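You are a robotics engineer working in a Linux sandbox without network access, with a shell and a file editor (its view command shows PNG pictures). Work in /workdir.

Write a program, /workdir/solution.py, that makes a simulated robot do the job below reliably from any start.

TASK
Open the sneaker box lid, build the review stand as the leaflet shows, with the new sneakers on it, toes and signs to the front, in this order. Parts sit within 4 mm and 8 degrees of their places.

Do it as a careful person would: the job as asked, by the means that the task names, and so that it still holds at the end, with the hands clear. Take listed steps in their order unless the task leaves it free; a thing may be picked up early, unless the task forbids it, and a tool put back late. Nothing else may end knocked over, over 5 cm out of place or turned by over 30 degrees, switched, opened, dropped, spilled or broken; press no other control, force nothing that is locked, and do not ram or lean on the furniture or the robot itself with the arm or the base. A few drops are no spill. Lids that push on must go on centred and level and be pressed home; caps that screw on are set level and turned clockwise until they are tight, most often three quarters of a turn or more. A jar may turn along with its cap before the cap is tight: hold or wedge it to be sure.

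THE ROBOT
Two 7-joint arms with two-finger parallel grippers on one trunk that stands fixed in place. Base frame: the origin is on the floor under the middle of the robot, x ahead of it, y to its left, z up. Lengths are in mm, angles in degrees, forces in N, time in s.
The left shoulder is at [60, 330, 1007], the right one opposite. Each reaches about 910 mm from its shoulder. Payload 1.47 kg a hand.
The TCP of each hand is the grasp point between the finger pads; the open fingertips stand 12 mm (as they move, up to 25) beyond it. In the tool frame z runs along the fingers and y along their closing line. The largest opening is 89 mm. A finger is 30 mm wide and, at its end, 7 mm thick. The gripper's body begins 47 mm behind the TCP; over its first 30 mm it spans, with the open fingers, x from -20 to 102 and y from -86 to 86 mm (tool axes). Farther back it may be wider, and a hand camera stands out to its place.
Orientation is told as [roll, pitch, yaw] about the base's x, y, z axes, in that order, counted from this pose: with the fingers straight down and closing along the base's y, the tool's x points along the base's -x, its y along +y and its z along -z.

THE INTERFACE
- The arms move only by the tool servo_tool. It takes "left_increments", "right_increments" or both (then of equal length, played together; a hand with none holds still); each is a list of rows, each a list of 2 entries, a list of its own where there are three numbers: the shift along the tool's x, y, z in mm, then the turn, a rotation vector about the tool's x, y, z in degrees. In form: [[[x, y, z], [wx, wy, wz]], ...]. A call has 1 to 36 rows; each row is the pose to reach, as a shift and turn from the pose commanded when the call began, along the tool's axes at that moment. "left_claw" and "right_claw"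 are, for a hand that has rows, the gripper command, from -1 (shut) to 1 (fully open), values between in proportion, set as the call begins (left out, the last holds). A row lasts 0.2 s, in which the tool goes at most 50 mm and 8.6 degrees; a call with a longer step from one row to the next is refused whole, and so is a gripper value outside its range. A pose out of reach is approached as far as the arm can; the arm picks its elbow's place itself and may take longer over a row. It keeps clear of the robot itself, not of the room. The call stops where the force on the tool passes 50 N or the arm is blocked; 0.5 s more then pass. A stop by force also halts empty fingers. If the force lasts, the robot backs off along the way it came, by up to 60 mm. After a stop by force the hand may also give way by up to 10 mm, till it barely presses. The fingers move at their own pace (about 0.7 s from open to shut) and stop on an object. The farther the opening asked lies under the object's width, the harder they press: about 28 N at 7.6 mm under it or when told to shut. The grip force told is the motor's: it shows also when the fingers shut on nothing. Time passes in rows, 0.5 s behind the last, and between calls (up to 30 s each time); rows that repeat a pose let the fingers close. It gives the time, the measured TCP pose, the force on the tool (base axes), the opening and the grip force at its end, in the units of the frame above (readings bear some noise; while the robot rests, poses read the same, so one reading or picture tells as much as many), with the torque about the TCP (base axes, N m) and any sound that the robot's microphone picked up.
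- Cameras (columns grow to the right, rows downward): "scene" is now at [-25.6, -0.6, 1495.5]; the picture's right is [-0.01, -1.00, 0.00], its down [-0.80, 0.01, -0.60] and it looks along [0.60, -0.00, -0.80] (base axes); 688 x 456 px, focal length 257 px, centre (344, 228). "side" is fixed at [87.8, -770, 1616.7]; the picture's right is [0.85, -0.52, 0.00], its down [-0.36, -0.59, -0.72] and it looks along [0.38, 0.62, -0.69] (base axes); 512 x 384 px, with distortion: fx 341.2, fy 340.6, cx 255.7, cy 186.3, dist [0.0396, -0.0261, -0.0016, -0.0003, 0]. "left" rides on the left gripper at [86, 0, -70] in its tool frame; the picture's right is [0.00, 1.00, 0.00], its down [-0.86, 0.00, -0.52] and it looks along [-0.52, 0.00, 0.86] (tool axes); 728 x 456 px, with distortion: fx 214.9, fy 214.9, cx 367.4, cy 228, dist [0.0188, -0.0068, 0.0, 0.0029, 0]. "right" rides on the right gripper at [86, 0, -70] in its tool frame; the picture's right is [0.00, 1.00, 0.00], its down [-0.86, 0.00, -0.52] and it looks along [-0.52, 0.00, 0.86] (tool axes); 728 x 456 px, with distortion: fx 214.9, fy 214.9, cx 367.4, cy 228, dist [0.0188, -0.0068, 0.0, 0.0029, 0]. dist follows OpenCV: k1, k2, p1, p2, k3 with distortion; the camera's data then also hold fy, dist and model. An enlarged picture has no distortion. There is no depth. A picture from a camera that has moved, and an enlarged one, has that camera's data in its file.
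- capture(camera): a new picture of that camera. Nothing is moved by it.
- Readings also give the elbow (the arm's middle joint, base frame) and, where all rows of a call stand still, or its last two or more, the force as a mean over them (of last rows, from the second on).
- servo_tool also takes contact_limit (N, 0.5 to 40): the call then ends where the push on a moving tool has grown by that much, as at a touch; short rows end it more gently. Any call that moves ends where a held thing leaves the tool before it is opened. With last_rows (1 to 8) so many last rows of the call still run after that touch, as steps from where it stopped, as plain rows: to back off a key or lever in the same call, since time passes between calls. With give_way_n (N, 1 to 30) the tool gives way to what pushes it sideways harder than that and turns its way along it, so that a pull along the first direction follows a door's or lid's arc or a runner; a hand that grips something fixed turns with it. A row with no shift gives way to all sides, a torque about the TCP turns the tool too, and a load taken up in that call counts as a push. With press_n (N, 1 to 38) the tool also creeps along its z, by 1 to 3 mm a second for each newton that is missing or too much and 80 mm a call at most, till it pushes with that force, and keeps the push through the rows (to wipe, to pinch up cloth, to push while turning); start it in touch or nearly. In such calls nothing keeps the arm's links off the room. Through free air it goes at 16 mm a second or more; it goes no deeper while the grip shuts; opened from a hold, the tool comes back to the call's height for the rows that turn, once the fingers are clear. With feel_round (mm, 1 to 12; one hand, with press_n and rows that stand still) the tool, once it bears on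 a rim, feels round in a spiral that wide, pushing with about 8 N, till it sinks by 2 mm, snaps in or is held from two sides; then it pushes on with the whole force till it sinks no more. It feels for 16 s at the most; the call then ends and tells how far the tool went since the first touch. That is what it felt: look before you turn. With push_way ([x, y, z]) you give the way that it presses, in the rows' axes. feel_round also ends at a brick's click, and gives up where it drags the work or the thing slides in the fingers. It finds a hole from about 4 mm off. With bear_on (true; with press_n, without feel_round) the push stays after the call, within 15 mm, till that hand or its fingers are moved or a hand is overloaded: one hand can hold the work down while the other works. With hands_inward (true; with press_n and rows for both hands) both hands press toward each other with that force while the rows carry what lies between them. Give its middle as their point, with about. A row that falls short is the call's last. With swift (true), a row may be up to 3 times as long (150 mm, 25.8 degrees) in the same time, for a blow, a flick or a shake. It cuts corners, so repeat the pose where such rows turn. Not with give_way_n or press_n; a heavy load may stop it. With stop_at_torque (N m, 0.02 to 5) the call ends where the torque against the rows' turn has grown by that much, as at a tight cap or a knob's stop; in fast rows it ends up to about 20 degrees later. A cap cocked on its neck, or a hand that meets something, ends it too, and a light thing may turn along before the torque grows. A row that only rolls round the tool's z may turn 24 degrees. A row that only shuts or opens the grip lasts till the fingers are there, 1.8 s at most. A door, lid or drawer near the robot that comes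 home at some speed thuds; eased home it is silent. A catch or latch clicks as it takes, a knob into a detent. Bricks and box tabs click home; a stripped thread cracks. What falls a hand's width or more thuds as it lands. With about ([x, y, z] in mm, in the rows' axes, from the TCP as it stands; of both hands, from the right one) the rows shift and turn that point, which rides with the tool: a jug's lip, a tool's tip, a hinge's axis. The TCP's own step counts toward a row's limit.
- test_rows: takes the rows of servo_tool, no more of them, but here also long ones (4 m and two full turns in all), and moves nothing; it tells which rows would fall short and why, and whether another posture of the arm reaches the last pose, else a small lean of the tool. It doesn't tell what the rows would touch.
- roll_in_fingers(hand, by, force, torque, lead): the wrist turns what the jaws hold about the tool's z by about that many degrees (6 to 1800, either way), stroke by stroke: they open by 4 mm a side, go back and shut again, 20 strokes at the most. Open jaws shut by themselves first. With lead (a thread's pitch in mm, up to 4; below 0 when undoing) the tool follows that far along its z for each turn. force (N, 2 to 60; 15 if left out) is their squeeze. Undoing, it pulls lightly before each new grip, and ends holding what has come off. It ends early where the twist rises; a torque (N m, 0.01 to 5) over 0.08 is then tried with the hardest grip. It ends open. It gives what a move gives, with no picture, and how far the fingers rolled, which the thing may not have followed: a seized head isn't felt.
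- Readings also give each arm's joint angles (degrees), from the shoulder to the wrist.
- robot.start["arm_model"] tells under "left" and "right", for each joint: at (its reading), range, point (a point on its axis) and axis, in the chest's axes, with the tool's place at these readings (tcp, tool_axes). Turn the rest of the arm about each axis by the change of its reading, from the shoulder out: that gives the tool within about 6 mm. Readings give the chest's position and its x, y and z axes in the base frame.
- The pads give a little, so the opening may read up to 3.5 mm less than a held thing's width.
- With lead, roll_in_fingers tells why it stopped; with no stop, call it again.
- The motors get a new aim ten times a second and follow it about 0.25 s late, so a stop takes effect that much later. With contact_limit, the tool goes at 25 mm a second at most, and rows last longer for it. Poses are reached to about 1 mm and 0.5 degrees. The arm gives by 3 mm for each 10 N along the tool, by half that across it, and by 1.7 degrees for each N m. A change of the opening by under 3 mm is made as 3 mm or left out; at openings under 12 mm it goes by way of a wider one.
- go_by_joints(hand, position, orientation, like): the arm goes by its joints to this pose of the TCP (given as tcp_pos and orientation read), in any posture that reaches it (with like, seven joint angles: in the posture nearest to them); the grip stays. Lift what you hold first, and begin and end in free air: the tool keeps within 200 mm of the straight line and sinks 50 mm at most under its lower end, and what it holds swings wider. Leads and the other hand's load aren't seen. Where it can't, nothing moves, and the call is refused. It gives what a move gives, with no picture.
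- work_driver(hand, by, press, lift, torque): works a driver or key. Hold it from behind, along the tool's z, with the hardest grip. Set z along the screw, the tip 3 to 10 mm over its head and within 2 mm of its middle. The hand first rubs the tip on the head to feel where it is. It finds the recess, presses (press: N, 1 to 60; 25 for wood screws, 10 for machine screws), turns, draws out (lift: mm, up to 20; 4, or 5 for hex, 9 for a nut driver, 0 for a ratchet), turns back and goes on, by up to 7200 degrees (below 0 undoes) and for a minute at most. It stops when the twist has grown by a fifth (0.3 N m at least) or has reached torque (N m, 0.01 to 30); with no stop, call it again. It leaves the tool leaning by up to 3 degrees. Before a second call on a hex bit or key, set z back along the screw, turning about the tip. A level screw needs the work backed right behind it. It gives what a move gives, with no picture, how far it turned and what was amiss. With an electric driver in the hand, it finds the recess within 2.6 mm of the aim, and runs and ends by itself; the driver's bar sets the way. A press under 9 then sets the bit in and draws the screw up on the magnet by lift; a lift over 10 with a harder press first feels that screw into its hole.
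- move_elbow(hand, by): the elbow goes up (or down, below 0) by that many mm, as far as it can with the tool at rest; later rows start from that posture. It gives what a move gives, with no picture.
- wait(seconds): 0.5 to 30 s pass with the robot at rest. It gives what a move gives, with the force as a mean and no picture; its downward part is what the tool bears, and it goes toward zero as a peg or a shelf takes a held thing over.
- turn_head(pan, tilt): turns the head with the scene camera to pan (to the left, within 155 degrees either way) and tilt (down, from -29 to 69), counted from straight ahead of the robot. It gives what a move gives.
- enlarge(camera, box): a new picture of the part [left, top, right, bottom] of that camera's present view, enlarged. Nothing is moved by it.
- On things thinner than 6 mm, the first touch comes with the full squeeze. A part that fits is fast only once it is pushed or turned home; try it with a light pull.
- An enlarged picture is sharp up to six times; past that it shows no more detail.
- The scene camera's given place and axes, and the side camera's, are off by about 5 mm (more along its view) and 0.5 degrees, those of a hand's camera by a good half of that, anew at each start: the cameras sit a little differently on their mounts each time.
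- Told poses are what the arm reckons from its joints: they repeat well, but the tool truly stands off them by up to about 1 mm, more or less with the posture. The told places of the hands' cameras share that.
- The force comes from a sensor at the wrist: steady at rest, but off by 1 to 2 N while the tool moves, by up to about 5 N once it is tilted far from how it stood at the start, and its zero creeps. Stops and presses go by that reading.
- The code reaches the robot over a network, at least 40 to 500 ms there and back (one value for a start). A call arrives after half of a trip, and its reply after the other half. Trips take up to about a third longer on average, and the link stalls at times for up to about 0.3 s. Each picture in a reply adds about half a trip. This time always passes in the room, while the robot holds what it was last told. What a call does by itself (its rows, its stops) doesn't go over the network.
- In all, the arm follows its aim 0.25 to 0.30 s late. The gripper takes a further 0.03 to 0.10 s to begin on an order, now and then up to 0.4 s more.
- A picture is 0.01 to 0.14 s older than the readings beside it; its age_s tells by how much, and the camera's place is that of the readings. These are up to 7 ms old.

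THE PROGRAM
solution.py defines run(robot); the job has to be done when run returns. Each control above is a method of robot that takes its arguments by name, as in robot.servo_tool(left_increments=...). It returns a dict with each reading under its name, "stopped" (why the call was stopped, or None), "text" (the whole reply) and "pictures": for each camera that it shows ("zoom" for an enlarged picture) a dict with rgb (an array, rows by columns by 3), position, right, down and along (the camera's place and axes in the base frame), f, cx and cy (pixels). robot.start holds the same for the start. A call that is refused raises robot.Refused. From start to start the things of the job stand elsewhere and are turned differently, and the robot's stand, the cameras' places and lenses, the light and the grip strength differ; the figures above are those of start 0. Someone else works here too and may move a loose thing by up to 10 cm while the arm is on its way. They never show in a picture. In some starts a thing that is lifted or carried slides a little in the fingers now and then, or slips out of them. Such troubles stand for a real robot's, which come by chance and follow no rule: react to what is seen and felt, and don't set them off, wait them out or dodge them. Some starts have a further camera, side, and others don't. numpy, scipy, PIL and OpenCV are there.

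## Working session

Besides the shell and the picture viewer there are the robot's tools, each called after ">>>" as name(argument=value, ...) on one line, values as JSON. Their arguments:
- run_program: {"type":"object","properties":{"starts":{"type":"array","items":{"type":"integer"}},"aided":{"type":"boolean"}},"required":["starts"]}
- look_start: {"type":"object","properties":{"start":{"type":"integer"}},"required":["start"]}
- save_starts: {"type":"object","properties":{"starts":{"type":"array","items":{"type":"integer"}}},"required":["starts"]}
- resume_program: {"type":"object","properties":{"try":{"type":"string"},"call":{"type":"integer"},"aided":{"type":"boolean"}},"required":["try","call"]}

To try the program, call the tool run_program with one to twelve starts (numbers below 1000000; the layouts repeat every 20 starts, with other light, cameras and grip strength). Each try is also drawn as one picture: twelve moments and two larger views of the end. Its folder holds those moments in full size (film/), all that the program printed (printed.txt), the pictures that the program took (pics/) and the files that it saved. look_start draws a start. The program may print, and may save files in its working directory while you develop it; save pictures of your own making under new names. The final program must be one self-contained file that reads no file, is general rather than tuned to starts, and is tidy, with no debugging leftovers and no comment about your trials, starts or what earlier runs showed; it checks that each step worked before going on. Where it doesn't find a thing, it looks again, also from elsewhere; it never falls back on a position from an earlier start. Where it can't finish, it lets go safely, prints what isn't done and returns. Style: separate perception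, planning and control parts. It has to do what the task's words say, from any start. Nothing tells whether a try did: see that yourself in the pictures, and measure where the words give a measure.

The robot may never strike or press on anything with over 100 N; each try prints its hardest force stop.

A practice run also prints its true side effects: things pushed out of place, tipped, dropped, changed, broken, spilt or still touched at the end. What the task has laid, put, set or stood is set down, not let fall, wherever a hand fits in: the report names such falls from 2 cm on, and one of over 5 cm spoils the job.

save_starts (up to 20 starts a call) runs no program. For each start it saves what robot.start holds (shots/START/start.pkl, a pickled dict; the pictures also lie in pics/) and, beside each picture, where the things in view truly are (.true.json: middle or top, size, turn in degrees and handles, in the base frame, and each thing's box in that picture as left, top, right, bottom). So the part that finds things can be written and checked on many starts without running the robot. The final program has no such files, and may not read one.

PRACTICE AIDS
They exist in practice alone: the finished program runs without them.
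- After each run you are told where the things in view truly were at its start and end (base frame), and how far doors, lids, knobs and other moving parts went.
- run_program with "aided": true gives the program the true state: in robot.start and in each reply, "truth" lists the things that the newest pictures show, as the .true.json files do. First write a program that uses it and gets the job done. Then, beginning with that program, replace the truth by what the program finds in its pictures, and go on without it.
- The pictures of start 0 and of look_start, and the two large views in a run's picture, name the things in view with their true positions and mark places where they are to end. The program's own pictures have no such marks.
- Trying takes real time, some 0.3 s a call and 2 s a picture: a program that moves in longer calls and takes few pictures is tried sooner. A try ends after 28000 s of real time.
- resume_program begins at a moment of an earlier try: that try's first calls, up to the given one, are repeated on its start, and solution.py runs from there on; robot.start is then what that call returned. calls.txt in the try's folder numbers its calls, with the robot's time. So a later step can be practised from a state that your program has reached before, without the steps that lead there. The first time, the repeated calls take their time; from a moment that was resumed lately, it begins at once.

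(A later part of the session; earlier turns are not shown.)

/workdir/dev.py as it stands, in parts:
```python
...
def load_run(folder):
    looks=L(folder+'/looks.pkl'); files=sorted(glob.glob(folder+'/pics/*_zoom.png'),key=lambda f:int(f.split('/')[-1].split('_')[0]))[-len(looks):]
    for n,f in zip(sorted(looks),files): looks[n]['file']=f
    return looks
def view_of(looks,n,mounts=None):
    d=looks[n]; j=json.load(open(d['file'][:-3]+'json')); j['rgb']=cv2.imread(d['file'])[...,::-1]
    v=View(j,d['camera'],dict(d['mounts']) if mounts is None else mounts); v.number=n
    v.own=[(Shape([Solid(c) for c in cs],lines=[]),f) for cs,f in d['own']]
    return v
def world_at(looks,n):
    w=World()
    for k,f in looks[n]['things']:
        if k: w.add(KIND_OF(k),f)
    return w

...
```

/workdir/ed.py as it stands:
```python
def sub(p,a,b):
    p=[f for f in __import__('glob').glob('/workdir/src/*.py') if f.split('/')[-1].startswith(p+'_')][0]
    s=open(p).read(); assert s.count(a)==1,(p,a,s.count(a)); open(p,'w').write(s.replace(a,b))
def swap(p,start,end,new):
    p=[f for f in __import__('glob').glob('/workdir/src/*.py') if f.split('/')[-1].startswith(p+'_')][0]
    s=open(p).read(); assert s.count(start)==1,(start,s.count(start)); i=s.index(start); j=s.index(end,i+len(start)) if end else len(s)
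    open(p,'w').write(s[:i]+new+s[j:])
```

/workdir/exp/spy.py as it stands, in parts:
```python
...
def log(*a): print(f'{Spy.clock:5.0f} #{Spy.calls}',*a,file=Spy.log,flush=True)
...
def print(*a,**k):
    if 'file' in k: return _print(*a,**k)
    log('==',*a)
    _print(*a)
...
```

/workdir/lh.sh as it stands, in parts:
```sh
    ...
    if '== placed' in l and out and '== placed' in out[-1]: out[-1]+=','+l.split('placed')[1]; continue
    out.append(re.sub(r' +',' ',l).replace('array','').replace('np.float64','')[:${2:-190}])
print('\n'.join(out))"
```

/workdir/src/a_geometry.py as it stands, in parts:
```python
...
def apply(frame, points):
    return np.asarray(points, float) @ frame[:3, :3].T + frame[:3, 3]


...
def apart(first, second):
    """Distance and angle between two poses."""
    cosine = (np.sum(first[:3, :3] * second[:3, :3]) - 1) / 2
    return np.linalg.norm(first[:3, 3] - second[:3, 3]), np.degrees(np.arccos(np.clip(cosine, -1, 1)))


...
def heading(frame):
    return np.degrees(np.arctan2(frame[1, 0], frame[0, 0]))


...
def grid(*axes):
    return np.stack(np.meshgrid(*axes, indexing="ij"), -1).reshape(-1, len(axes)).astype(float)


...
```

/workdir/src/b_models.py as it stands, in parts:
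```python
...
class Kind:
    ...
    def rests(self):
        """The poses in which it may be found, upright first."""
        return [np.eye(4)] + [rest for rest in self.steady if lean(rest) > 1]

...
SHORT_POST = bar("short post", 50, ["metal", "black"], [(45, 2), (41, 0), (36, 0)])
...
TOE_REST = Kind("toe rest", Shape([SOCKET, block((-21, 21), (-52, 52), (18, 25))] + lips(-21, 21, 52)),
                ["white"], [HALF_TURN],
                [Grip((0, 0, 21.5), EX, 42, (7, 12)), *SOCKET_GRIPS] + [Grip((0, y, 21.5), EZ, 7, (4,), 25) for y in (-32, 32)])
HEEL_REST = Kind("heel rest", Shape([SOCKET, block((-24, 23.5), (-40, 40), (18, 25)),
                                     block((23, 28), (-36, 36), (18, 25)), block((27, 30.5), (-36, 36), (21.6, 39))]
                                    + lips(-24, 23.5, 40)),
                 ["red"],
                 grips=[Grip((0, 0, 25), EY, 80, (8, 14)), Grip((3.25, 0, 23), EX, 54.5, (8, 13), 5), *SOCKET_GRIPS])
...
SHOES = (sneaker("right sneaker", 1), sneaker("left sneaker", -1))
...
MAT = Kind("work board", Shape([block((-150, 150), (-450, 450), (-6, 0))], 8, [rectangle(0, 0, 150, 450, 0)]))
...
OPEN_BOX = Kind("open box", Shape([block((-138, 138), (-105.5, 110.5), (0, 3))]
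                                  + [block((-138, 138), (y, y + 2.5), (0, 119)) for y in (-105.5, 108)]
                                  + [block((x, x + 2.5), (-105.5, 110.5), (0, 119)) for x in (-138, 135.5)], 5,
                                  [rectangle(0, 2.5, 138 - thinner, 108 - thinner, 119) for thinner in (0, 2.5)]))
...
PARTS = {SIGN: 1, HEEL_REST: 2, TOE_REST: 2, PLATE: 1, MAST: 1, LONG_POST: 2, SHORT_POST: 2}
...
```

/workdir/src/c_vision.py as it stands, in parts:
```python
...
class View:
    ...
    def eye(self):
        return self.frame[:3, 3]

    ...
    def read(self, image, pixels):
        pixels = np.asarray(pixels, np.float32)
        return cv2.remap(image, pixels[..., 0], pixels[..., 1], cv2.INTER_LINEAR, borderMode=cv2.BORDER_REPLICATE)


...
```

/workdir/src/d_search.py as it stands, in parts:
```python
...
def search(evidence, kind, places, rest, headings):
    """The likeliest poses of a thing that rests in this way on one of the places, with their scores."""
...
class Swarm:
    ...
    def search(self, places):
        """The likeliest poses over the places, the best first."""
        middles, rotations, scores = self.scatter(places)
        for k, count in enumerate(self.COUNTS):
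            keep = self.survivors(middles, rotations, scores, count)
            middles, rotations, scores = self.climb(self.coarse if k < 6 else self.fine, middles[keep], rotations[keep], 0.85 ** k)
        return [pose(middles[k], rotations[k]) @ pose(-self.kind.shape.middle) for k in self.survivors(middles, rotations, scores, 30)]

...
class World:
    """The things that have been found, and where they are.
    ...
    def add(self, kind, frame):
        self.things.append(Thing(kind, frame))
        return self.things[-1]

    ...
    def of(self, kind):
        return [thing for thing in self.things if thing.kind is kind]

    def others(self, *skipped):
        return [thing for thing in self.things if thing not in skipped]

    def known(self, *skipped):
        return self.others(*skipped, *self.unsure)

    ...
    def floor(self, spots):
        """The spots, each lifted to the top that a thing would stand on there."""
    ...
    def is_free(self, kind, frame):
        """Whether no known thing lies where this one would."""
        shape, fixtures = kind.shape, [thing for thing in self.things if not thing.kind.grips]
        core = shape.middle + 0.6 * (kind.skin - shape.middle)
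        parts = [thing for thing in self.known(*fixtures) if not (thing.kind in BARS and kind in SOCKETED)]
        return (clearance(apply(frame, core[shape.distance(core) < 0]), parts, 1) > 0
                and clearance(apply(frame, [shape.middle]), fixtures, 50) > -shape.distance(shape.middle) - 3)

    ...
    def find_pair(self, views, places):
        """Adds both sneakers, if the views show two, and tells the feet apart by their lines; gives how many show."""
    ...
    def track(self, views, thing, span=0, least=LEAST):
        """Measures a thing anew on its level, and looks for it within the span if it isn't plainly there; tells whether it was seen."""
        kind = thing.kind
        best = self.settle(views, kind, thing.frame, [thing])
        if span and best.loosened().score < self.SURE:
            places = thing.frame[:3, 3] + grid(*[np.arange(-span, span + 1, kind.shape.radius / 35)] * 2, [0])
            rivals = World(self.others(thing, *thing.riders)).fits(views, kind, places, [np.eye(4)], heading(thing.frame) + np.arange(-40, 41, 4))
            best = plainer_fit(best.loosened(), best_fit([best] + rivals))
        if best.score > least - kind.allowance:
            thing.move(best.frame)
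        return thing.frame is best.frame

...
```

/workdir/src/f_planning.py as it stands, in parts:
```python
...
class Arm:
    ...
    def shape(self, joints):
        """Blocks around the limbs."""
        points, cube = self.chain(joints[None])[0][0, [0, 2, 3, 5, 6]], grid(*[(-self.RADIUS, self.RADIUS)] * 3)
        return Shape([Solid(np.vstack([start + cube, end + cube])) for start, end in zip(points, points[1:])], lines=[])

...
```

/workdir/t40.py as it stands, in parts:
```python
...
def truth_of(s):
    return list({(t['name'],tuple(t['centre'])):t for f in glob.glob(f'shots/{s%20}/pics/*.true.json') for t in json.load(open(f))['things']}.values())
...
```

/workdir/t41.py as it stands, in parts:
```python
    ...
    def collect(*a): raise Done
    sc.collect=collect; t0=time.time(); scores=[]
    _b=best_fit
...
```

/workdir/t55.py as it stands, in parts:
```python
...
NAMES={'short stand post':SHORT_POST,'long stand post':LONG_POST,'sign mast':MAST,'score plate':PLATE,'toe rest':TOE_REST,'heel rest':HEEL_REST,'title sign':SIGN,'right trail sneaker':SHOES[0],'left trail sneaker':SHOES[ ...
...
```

View /workdir/pics/m1.png

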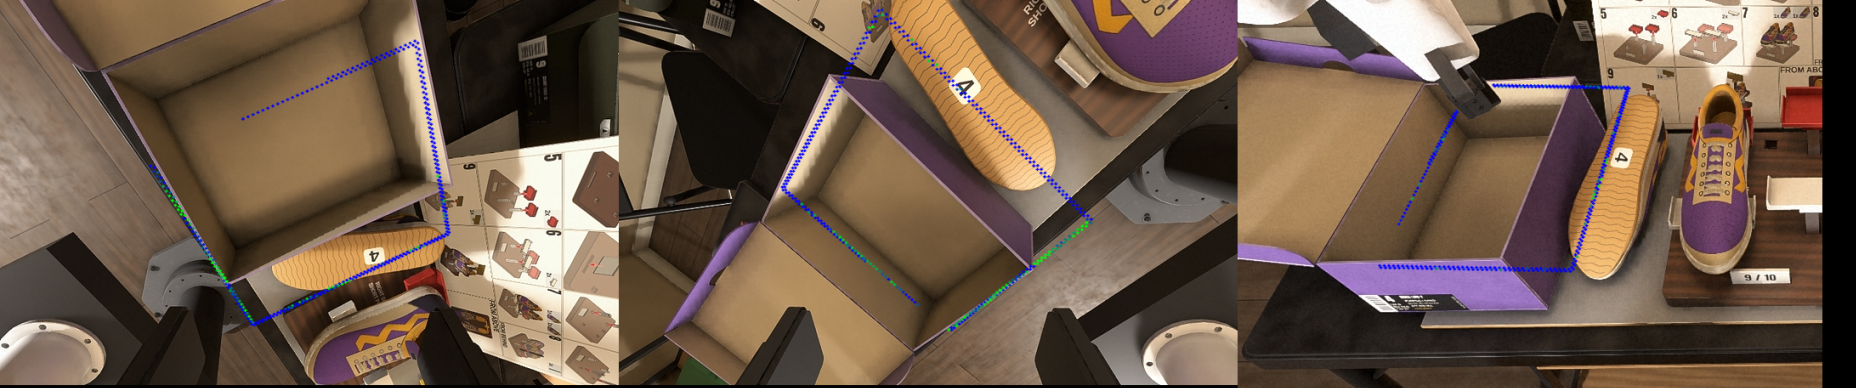

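```bash
cd /workdir && ls runs/030_start111 runs/ | head -80 | tr '\n' ' '; cat runs/030_start111/printed.txt | tail -8
```

```text
runs/: 002_start0 003_start2 004_start2 005_start2 006_start2 007_start2 008_start2 009_start2 010_start2 011_start2 012_start2 013_start2 014_start2 015_start2 016_start10 017_start16 018_start21 018_start25 018_start26 018_start29 018_start30 018_start34 018_start35 018_start38 019_start2 020_start2 021_start2 022_start2 023_start2 023_start6 024_start1 024_start10 024_start14 024_start6 025_start21 025_start33 025_start34 025_start35 026_start33 026_start34 026_start43 026_start45 026_start49 026_start58 027_start41 027_start46 027_start53 027_start54 028_start63 028_start65 028_start69 028_start70 028_start75 028_start76 028_start78 029_start114 029_start118 030_start100 030_start102 030_start108 030_start111  runs/030_start111: calls.txt film film.png log.txt looks.pkl pics printed.txt solution.py start.pkl trying to place the score plate: the score plate slipped out
trying to place the left toe rest: the toe rest slipped out
trying to place the left sneaker: the left sneaker slipped out
given up: a left sneaker is not to be seen
not done: the left sneaker, the mast, the title sign
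clock 1347.2 calls 547 looks 162 cpu 734
```

```bash
cd /workdir && python3 - <<'E'
from ed import *
sub('d','''            rivals = World(self.others(thing, *thing.riders)).fits(views, kind, places, [np.eye(4)], heading(thing.frame) + np.arange(-40, 41, 4))''','''            headings, tipping = heading(thing.frame) + np.arange(-40, 41, 4), kind is OPEN_BOX and best.score < self.FAINT
            rivals = World(self.known(thing, *thing.riders)).fits(views, kind, places, [np.eye(4)], headings, tipping)''')
E
sed -i 's/sc.collect=collect/sc.proven=collect/' t41.py
cat > t60.py <<'E'
# survey replay: first round of each run, kinds in order
from dev import *
import re,sys,time
from t55 import NAMES
from t40 import truth_of
for run in sys.argv[1:]:
    lk=load_run('runs/'+run); txt=open('runs/'+run+'/log.txt').read(); T=truth_of(int(run.split('start')[1]))
    m=re.search(r'fits title sign \[([\d, ]+)\]',txt); ns=eval('['+m.group(1)+']'); later=[n for n in sorted(lk) if n>ns[-1]][0]
    V=[view_of(lk,n,dict(lk[later]['mounts'])) for n in ns]; W=world_at(lk,later); W.things=[t for t in W.things if t.kind not in PARTS]
    board=W.of(MAT)[0].frame; places=W.floor(apply(board,grid(range(-180,290,3),range(-620,-40,3),[0]))[:,:2]); o=[]; t0=time.time()
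    for kind,count in PARTS.items():
        fits=W.fits(V,kind,places,kind.rests[:2 if kind is SHORT_POST else 1],tipping=kind in(HEEL_REST,TOE_REST)); n=0; row=[]
        C=[np.array(t['centre']) for t in T if NAMES.get(t['name']) is kind]
        for f in fits[:5]:
            if W.is_free(kind,f.frame) and n<=count:
                e=min(np.linalg.norm(apply(f.frame,kind.shape.middle)-c) for c in C); n+=1
                row.append('%02d%s'%(100*f.score,'' if e<6 else 'x'))
                if n<=count and e<6: W.add(kind,f.frame)
        o.append(kind.name[:3]+' '+','.join(row))
    m=re.search(r'fits right sneaker \[([\d, ]+)\] (\S+ \S+ \S+)',txt); ns=eval('['+m.group(1)+']'); later=[n for n in sorted(lk) if n>ns[-1]][0]
    V=[view_of(lk,n) for n in ns]; W=world_at(lk,later); old=[W.of(k)[0].frame for k in SHOES]; W.things=[t for t in W.things if t.kind not in SHOES]; box=W.of(OPEN_BOX)[0]
    r=W.find_pair(V,W.floor(apply(box.frame,grid(range(-30,31,3),range(-90,91,3),[0]))[:,:2]))
    print(run[4:],*o,'pair',r,[round(apart(W.of(k)[0].frame,f)[0],1) for k,f in zip(SHOES,old)] if r==2 else '','%.0fs'%(time.time()-t0),flush=True)
E
(python3 t60.py 028_start63 028_start65 028_start69 028_start70 028_start75 028_start76 028_start78 027_start41 027_start46> o1.txt 2>&1 &  python3 t60.py 029_start114 029_start118 030_start100 030_start102 030_start108 030_start111 027_start53 027_start54 > o2.txt 2>&1; wait); cat o1.txt o2.txt | sed 's/np.float64//g'
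```

```text
start63 tit 68 hee 68,62 toe 68,62,31x sco 53,40x mas 78,34x lon 70,65,29x sho 64,60,37x pair 2 [(0.0), (0.0)] 31s
start65 tit 68 hee 64,62 toe 63,62,27x sco 63 mas 70,30x lon 69,66,41x sho 70,63,34x pair 2 [(0.0), (0.0)] 32s
start69 tit 68 hee 67,66 toe 66,64,26x sco 55,38x mas 77,30x lon 69,68,39x sho 75,71,37x pair 2 [(0.0), (0.0)] 33s
start70 tit 68 hee 62,60 toe 66,64,26x sco 55 mas 72,30x lon 70,65,37x sho 73,66,38x pair 2 [(0.0), (0.0)] 33s
start75 tit 68 hee 60,59 toe 63,63,28x sco 52,33x mas 75,36x lon 66,61,35x sho 62,52,44x pair 2 [(0.0), (0.0)] 32s
start76 tit 68 hee 63,62 toe 64,62,30x sco 55 mas 76,28x lon 67,62,41x sho 61,60,36x pair 2 [(0.0), (0.0)] 33s
start78 tit 69 hee 67,67 toe 71,68,28x sco 59 mas 78,38x lon 72,69,37x sho 71,66 pair 2 [(0.0), (0.0)] 32s
start41 tit 67 hee 67,55 toe 65,58,28x sco 56,37x mas 74,31x lon 69,63,39x sho 66,61,34x pair 2 [(0.0), (0.0)] 34s
start46 tit 60,22x hee 61,61 toe 68,64,28x sco 56 mas 79,31x lon 71,65,44x sho 73,59 pair 2 [(0.0), (0.0)] 33s
start114 tit 65 hee 65,48 toe 66,66,30x sco 58 mas 63,29x lon 71,68,31x sho 67,56,42x pair 2 [(0.0), (0.0)] 32s
start118 tit 69 hee 68,67 toe 74,63 sco 61 mas 85,39x lon 74,64,36x sho 73,73,40x pair 2 [(0.0), (0.0)] 31s
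start100 tit 68 hee 61,61 toe 64,60,31x sco 58,39x mas 74,31x lon 67,64,42x sho 72,64,43x pair 2 [(0.0), (0.0)] 33s
start102 tit 70 hee 67,63 toe 69,68 sco 62,39x mas 76,30x lon 71,70,39x sho 69,66 pair 2 [(0.0), (0.0)] 34s
start108 tit 70 hee 65,63 toe 68,56,26x sco 51,37x mas 73,30x lon 69,63,44x sho 73,62,40x pair 2 [(0.0), (0.0)] 32s
start111 tit 68 hee 60,57 toe 71,64 sco 55,32x mas 78,32x lon 71,63,37x sho 64,59,34x pair 2 [(0.0), (0.0)] 33s
start53 tit 63 hee 67,62 toe 73,68,32x sco 56 mas 83,30x lon 72,69,35x sho 69,63,35x pair 2 [(0.0), (0.0)] 32s
start54 tit 65 hee 69,50 toe 68,62 sco 62 mas 70,31x lon 69,68,26x sho 67,56,40x pair 2 [(0.0), (0.0)] 35s
```

```bash
cd /workdir && ls && wc -l src/*.py && cat b3.sh b4.sh lg.sh lh.sh && cat exp/spy.py
```

```text
b.sh
b2.sh
b3.sh
b4.sh
dev.py
dev028.py
e1.py
e2.py
e3.py
e4.py
ed.py
exp
lg.sh
lh.sh
meas.py
mont.py
o1.txt
o2.txt
pics
runs
shots
show_truth.py
solution.py
src
src_028
src_030
start0
t1.py
t10.py
t10b.py
t11.py
t11_028.py
t12.py
t13.py
t14.py
t15.py
t16.py
t17.py
t18.py
t19.py
t2.py
t20.py
t21.py
t22.py
t23.py
t24.py
t25.py
t26.py
t27.py
t28.py
t29.py
t3.py
t30.py
t31.py
t32.py
t33.py
t34.py
t35.py
t36.py
t37.py
t4.py
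t40.py
t41.py
t42.py
t43.py
t44.py
t45.py
t46.py
t47.py
t48.py
t49.py
t5.py
t50.py
t51.py
t52.py
t53.py
t54.py
t55.py
t56.py
t57.py
t58.py
t59.py
t5_028.py
t6.py
t60.py
t7.py
t8.py
t9.py
v1.py
   255 src/a_geometry.py
   318 src/b_models.py
   234 src/c_vision.py
   456 src/d_search.py
    32 src/e_eyes.py
   454 src/f_planning.py
   249 src/g_control.py
   506 src/h_job.py
  2504 total
cd /workdir; cat src/*.py exp/spy.py > solution.py; python3 -m pyflakes solution.py 2>/dev/null | grep -v "redefinition\|unused"
cd /workdir; cat src/*.py exp/spy.py exp/drop.py $1 > solution.py; python3 -m pyflakes solution.py 2>/dev/null | grep -v "redefinition\|unused"
# condensed log: lg.sh folder
grep -v "  fits\|  add\|servo_tool stopped in row [0-9]* ([a-z]* hand): \(the force on the tool changed\|it sank\)\|track base.*True 0.[5-9].* \[[0-2]\.\|let_down\|TASK open" $1/log.txt | sed 's/ yaw-\?[01] / /g; s/ tilt [01]\.[0-9]\/[01]//g' | cut -c1-${2:-170}
# recovery log: lh.sh folder
grep "DROP\|fallen\|==\|MOVE\|TASK [rhf]\|NO ROUTE\|REFUSED\|TEST\|Error\|File\|MISSED\|False\|force on the tool passed\|blocked" $1/log.txt | grep -v "track base\|  tie" | python3 -c "
import sys,re
L=sys.stdin.read().split('\n')
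out=[]
for i,l in enumerate(L):
    if 'MOVE' in l and 'direct' in l and i+1<len(L) and '== placed' in L[i+1] and 'margin 2.5' in l and not (i and 'fallen' in L[i-1]): continue
    if '== placed' in l and out and '== placed' in out[-1]: out[-1]+=','+l.split('placed')[1]; continue
    out.append(re.sub(r' +',' ',l).replace('array','').replace('np.float64','')[:${2:-190}])
print('\n'.join(out))"


# ---------------- development only
import pickle,time,traceback
np.set_printoptions(precision=1,suppress=True,linewidth=200)
NAMES={'short stand post':SHORT_POST,'long stand post':LONG_POST,'sign mast':MAST,'score plate':PLATE,'toe rest':TOE_REST,'heel rest':HEEL_REST,'title sign':SIGN,'stand base':BASE,'right trail sneaker':SHOES[0],'left trail sneaker':SHOES[1]}
RSHOE,LSHOE=SHOES
KINDS={k:v for k,v in globals().items() if isinstance(v,Kind)}; KNAME={v:k for k,v in KINDS.items()}
class Spy: truth=[]; clock=0; calls=0; fit=None; job=None; log=open('log.txt','w'); looks={}
def log(*a): print(f'{Spy.clock:5.0f} #{Spy.calls}',*a,file=Spy.log,flush=True)
def wrapm(cls,name):
    def deco(f):
        old=getattr(cls,name); setattr(cls,name,lambda *a,**k:f(old,*a,**k))
    return deco
def err(kind,frame):
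    c=[t for t in Spy.truth if NAMES.get(t['name']) is kind]
    if not c: return ''
    m=apply(frame,[0,0,44] if kind in SHOES else kind.shape.middle); t=min(c,key=lambda t:np.linalg.norm(t['centre']-m))
    period=360/max(1,len([w for w in kind.twins if w[2,2]>.9]))
    dy=(heading(frame)-(t['yaw']+(180 if kind in SHOES else 90))+period/2)%period-period/2
    return f"ERR{m-t['centre']} yaw{dy:.0f} tilt {lean(frame):.1f}/{t['tilt']}"
@wrapm(Link,'call')
def _(old,s,name,**k):
    try: r=old(s,name,**k)
    except Trouble as e: log('   REFUSED',name,str(e)[:200]); raise
    pass; Spy.clock=r.get('clock',Spy.clock); Spy.calls+=1
    if r.get('truth'): Spy.truth=r['truth']
    if name=='test_rows':
        bad=[(q,r[q]) for q in r if 'fall short' in q and r[q]]
        if bad: log('   TEST',str(bad)[:250])
    elif r.get('stopped') or r.get('sound') or name=='go_by_joints' or any('out of reach' in q for q in r): log('   ',name,str(r.get('stopped'))[:110],r.get('sound') or '',[q for q in r if 'out of reach' in q] or '')
    return r
_fit=fit_kind
def fit_kind(*a,**k): Spy.fit=_fit(*a,**k); return Spy.fit
_best=best_fit
def best_fit(f): Spy.fit=_best(f); return Spy.fit
@wrapm(Eyes,'look')
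def _(old,s,*a):
    v=old(s,*a); v.number=Spy.calls
    Spy.looks[Spy.calls]=dict(placed=[(STEPS.index(q),Spy.job.world.things.index(t)) for q,t in Spy.job.placed.items() if t in Spy.job.world.things],camera=v.camera,mounts=dict(s.mounts),own=[([q.corners for q in sh.solids],f) for sh,f in v.own],things=[(KNAME.get(t.kind),t.frame) for t in Spy.job.world.things],truth=Spy.truth,
        hands={h:(H.frame,H.gap,H.hold,H.load and KNAME[H.load.kind]) for h,H in s.hands.items()})
    pickle.dump(Spy.looks,open('looks.pkl','wb')); return v
@wrapm(World,'track')
def _(old,s,views,t,*a,**kw):
    f=t.frame; r=old(s,views,t,*a,**kw); log('  track',t.kind.name,[v.number for v in views],r,f'{Spy.fit.score:.2f} n{Spy.fit.count}',np.array(apart(f,t.frame)),err(t.kind,t.frame)); return r
@wrapm(World,'confirm')
def _(old,s,views,t):
    f=t.frame; r=old(s,views,t); log('  track',t.kind.name,[v.number for v in views],r,f'{Spy.fit.score:.2f} n{Spy.fit.count}',np.array(apart(f,t.frame)),err(t.kind,t.frame)); return r
@wrapm(World,'tie')
def _(old,s,v,t):
    a=v.project(t.middle); r=old(s,v,t); d=np.linalg.norm(v.project(t.middle)-a)/v.scale(t.middle)
    if not r or d>2.5: log('  tie',v.number,r,f'{Spy.fit.score:.2f} n{Spy.fit.count} by {d:.1f}')
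    return r
@wrapm(Planner,'detour')
def _(old,s,*a):
    r=old(s,*a); log('   detour',r and len(r)); return r
@wrapm(World,'fits')
def _(old,s,views,k,*a,**kw):
    r=old(s,views,k,*a,**kw); log('  fits',k.name,[v.number for v in views],[round(float(f.score),2) for f in r[:5]],r[0].frame[:3,3] if r else ''); return r
@wrapm(World,'add')
def _(old,s,k,f):
    log('  add',k.name,f[:3,3],round(heading(f)),err(k,f)); return old(s,k,f)
@wrapm(Scout,'calibrate')
def _(old,s,side):
    r=old(s,side); m=s.eyes.mounts[side]; log('calibrated',side,f'{Spy.fit.score:.2f}',m[:3,3],turn_vector(m),err(BASE,Spy.fit.frame)); return r
@wrapm(Planner,'next_move')
def _(old,s,*a):
    m,d=old(s,*a); log('MOVE',m and (m.thing.kind.name,m.side,round(m.cost),f'HANDOVER at {m.place[:3,3]} w{m.onward.grasp.width}' if m.onward else 'direct' if d else f'stage {m.place[:3,3]}',f'tilt {180-lean(m.thing.frame@m.grasp.tool):.0f}>{180-lean(m.place@m.grasp.tool):.0f} w{m.grasp.width} at {m.thing.middle} margin {s.margin}')); return m,d
@wrapm(Hand,'pinch')
def _(old,s,near,tool,w):
    try: old(s,near,tool,w)
    finally: log('  pinch',s.gap,s.frame[:3,3]-tool[:3,3],s.reading('joint angles').round())
@wrapm(Hand,'let_down')
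def _(old,s,goal,d):
    Spy.goal=goal; Spy.free=s.reading('wrist_force')
    try: r=old(s,goal,d)
    finally: Spy.goal=None
    log('  let_down' if r else '  MISSED',s.frame[:3,3]-goal[:3,3],s.gap); return r
@wrapm(Hand,'sound')
def _(old,s,goal,d):
    r=old(s,goal,d); log('  SOUND',round(r[2,3]-goal[2,3],1)); return r
@wrapm(Hand,'play')
def _(old,s,*a,**k):
    r=old(s,*a,**k)
    if getattr(Spy,'goal',None) is not None and k: log('    down','feel' if 'feel_round' in k else '',s.frame[:3,3]-Spy.goal[:3,3],s.reading('wrist_force')-Spy.free)
    return r
@wrapm(Job,'measure_hold')
def _(old,s,h,views):
    a=h.hold; e=err(h.load.kind,h.frame@a); old(s,h,views); d=h.hold@inverse(a)
    log('  hold',[v.number for v in views],f'{Spy.fit.score:.2f} n{Spy.fit.count}',d[:3,3],turn_vector(d),'was',e,'now',err(h.load.kind,h.frame@h.hold))
@wrapm(Job,'track_step')
def _(old,s,views,step,t):
    r=old(s,views,step,t); d=inverse(s.seat_of(step))@t.frame; log('  seated',step.name,[v.number for v in views],r,f'{Spy.plain[0]:.2f}/{Spy.plain[1]:.2f} n{Spy.fit.count}',d[:3,3],turn_vector(d),err(t.kind,t.frame),Spy.ink[-4:] if t.kind.ink is not None else ''); return r
@wrapm(Job,'accept')
def _(old,s,step,t):
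    r=old(s,step,t)
    if r: log('== placed',step.name)
    return r
@wrapm(Planner,'route')
def _(old,s,side,a,b,*k):
    r=old(s,side,a,b,*k)
    if r is None: log('   NO ROUTE',side,a[:3,3],b[:3,3])
    return r
_plainer=plainer_fit
def plainer_fit(a,b): Spy.plain=(a.score,b.score); Spy.fit=_plainer(a,b); return Spy.fit
_ink=ink_seen; Spy.ink=[]
def ink_seen(*a): Spy.ink.append(round(float(_ink(*a)),2)); return Spy.ink[-1]
for _n in ('hand_over','review','face_front','find_lost','free','open_lid'):
    def _w(old,s,*a,_n=_n): log('TASK',_n); return old(s,*a)
    wrapm(Job,_n)(_w)
@wrapm(Job,'__init__')
def _(old,s,robot): Spy.job=s; Spy.truth=robot.start.get('truth',[]); pickle.dump(dict(robot.start),open('start.pkl','wb')); old(s,robot)
_print=print
def print(*a,**k):
    if 'file' in k: return _print(*a,**k)
    log('==',*a)
    _print(*a)
_run=run
def run(robot):
    try: _run(robot)
    except Exception: log(traceback.format_exc()); raise
    _print('clock',Spy.clock,'calls',Spy.calls,'looks',len(Spy.looks),'cpu',round(time.process_time()))
```

```bash
cd /workdir; cat exp/drop.py
```

```text
# ---------------- development only: lets parts fall on purpose, to practise the recovery
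DROP={k:0.3 for k in PARTS}|{k:0.65 for k in SHOES}|{PLATE:.4,MAST:.5,SIGN:.5}
Spy.drops=collections.Counter(); Spy.pending=None; Spy.dice=None
@wrapm(Job,'take')
def _(old,s,move):
    if Spy.dice is None: Spy.dice=np.random.default_rng(int(abs(s.base.frame[0,3])*1000)+SEED)
    Spy.pending=None; h=old(s,move); k=move.thing.kind
    if h and Spy.drops[move.thing]<(2 if k in SHOES else 1) and Spy.dice.random()<DROP[k]: Spy.pending=Spy.dice.uniform(0.05,1); Spy.drops[move.thing]+=1
    return h
@wrapm(Hand,'travel')
def _(old,s,path,gap=None):
    if s.load and Spy.pending is not None:
        n=max(1,int(len(path)*Spy.pending)); Spy.pending=None
        s.play(path[:n]); log('DROP',s.load.kind.name,s.frame[:3,3],n,len(path))
        s.play([s.frame]*2,s.grasp.opening+12 if s.grasp.opening<70 else 88)
    return old(s,path,gap)
@wrapm(World,'fallen_fits')
def _(old,s,views,k,*a):
    r=old(s,views,k,*a); log('  fallen',k.name,[v.number for v in views],[round(float(f.score),2) for f in r[:5]],(apply(r[0].frame,k.shape.middle),r[0].frame[2,:3].round(2).tolist(),err(k,r[0].frame)) if r else ''); return r
SEED=0
```

```bash
cd /workdir && cat src/*.py > solution.py && python3 -m pyflakes solution.py; (timeout 560 python3 t5.py p 0 1 2 3 4 5 6 7 8 9 > o1.txt 2>&1 &) ; timeout 560 python3 t5.py p 10 11 12 13 14 15 16 17 18 19 > o2.txt 2>&1; sleep 5; cut -c1-200 o1.txt | tail -30; cut -c1-200 o2.txt | tail -30
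```

```text
0 [504. -48.] scor:R26/14 shor:R19/14 shor:R21/0 long:R6/0 long:R6/0 heel:R8/0 heel:R13/0 toe :R11/0 toe :R14/0 righ:L18/5 left:L15/15 mast:R6/0 titl:R6/0 11s
1 [600.  90.] scor:R31/14 shor:L29/30 shor:R70/45 long:R13/14 long:R13/14 heel:L19/14 *mast:R13/14 *heel:R68/30 heel:R28/14 toe :L6/0 toe :R10/0 righ:L16/15 left:L14/15 mast:R31/30 titl:R46/45 7s
2 [495. -60.] scor:R26/14 shor:R10/0 shor:R10/0 long:R6/0 long:R6/0 heel:R6/0 heel:R8/0 toe :R11/0 toe :L16/14 righ:L18/5 left:R16/15 mast:R6/0 titl:R6/0 11s
3 [600. -10.] scor:R44/14 shor:R36/14 *long:R80/45 shor:R30/30 long:R13/14 long:R13/14 heel:R25/14 heel:R30/14 toe :R6/0 toe :R6/0 righ:L16/15 left:L20/15 mast:R21/14 titl:R31/45 9s
4 [495.  40.] scor:R26/14 shor:R13/0 shor:R18/0 long:R6/0 long:R6/0 heel:R17/0 heel:R14/0 toe :L6/0 toe :R18/14 righ:L18/5 left:L18/5 mast:R6/0 titl:R13/14 12s
5 [ 555. -112.] scor:R45/30 shor:R32/14 shor:R34/30 long:R6/0 long:R6/0 heel:R6/0 heel:R6/0 toe :R7/0 toe :R8/0 righ:L17/15 left:L29/30 mast:R13/14 titl:R11/0 6s
6 [545.  90.] *heel:R6/0 scor:R26/14 shor:R28/30 shor:R43/30 long:R9/0 long:R6/0 heel:L6/0 heel:R11/0 toe :R6/0 toe :R15/0 righ:L18/5 left:L17/15 mast:R24/30 titl:R28/30 13s
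7 [600. -60.] scor:R26/14 shor:R35/14 shor:R64/45 long:R13/14 long:R13/14 heel:R21/14 heel:R6/0 toe :R6/0 toe :R28/30 righ:L16/15 left:L28/30 mast:R18/14 titl:R28/45 7s
8 [545. -10.] scor:R26/14 shor:R18/0 shor:R10/0 long:R6/0 long:R6/0 heel:R15/0 heel:R22/0 toe :L6/0 toe :R6/0 righ:L18/5 left:L16/15 mast:R13/0 titl:R17/14 11s
9 [545. -10.] scor:R26/14 shor:R19/14 shor:R15/0 long:R6/0 long:R6/0 heel:R15/0 heel:R13/0 toe :R8/0 toe :R13/0 righ:L18/5 left:L16/15 mast:R13/0 titl:R17/14 11s
10 [600.  38.] scor:R40/30 shor:R32/30 shor:R42/30 long:R13/14 long:R13/14 heel:L32/30 heel:R21/14 toe :R6/0 toe :R6/0 righ:L16/15 left:L14/15 mast:R28/30 titl:R37/45 9s
11 [495.  90.] scor:R26/14 shor:L10/0 shor:R17/0 long:R6/0 long:R6/0 heel:R17/14 heel:R12/0 toe :L6/0 toe :R6/0 righ:L18/5 left:L18/5 mast:R13/14 titl:L13/14 13s
12 [600. -60.] scor:R26/14 shor:R19/14 shor:R11/0 long:R13/14 long:R13/14 heel:R23/14 heel:R14/0 toe :R6/0 toe :R6/0 righ:L16/15 left:L28/30 mast:R18/14 titl:R28/45 8s
13 [600.  40.] scor:R26/14 shor:R32/30 shor:R96/82 long:R13/14 long:R13/14 heel:L32/30 *mast:R13/14 heel:R32/30 toe :R6/0 toe :R6/0 righ:L16/15 left:L14/15 mast:R27/30 titl:R37/45 23s
14 [ 600. -110.] scor:R37/14 shor:R32/14 *mast:R16/14 *heel:R62/30 shor:R93/38 long:R13/14 long:R36/14 heel:R15/0 heel:R6/0 toe :R6/0 toe :R6/0 righ:L16/15 left:L39/40 mast:R15/14 titl:R25/30 27s
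15 [565. -46.] scor:R26/14 shor:R28/30 shor:R103/46 long:R6/0 long:R6/0 heel:R14/0 heel:R13/0 toe :R6/0 toe :R7/0 righ:L18/5 left:L18/15 mast:R13/14 titl:R19/14 26s
16 [455. -12.] scor:R26/14 shor:R10/0 shor:R24/0 long:R6/0 long:R6/0 heel:R7/0 heel:R8/0 toe :L6/0 toe :R21/0 righ:L18/5 left:L18/15 mast:R6/0 titl:R6/0 11s
17 [521. -55.] scor:R26/14 shor:R10/0 shor:R32/14 long:R6/0 long:R6/0 heel:R7/0 heel:R11/0 toe :R6/0 toe :R14/0 righ:L18/5 left:L15/15 mast:R6/0 titl:R8/0 9s
18 [565.  44.] scor:R26/14 shor:R25/14 shor:R94/52 long:R7/0 long:R6/0 heel:L17/14 heel:R9/0 toe :L6/0 toe :R8/0 righ:L18/5 left:L16/15 mast:R20/14 titl:R27/30 29s
19 [600.  40.] scor:R26/14 shor:R28/30 shor:R38/30 long:R13/14 long:R13/14 heel:R24/30 heel:R27/14 toe :R6/0 toe :R6/0 righ:L16/15 left:L14/15 mast:R28/30 titl:R37/45 5s
python3.13: No module named pyflakes
```

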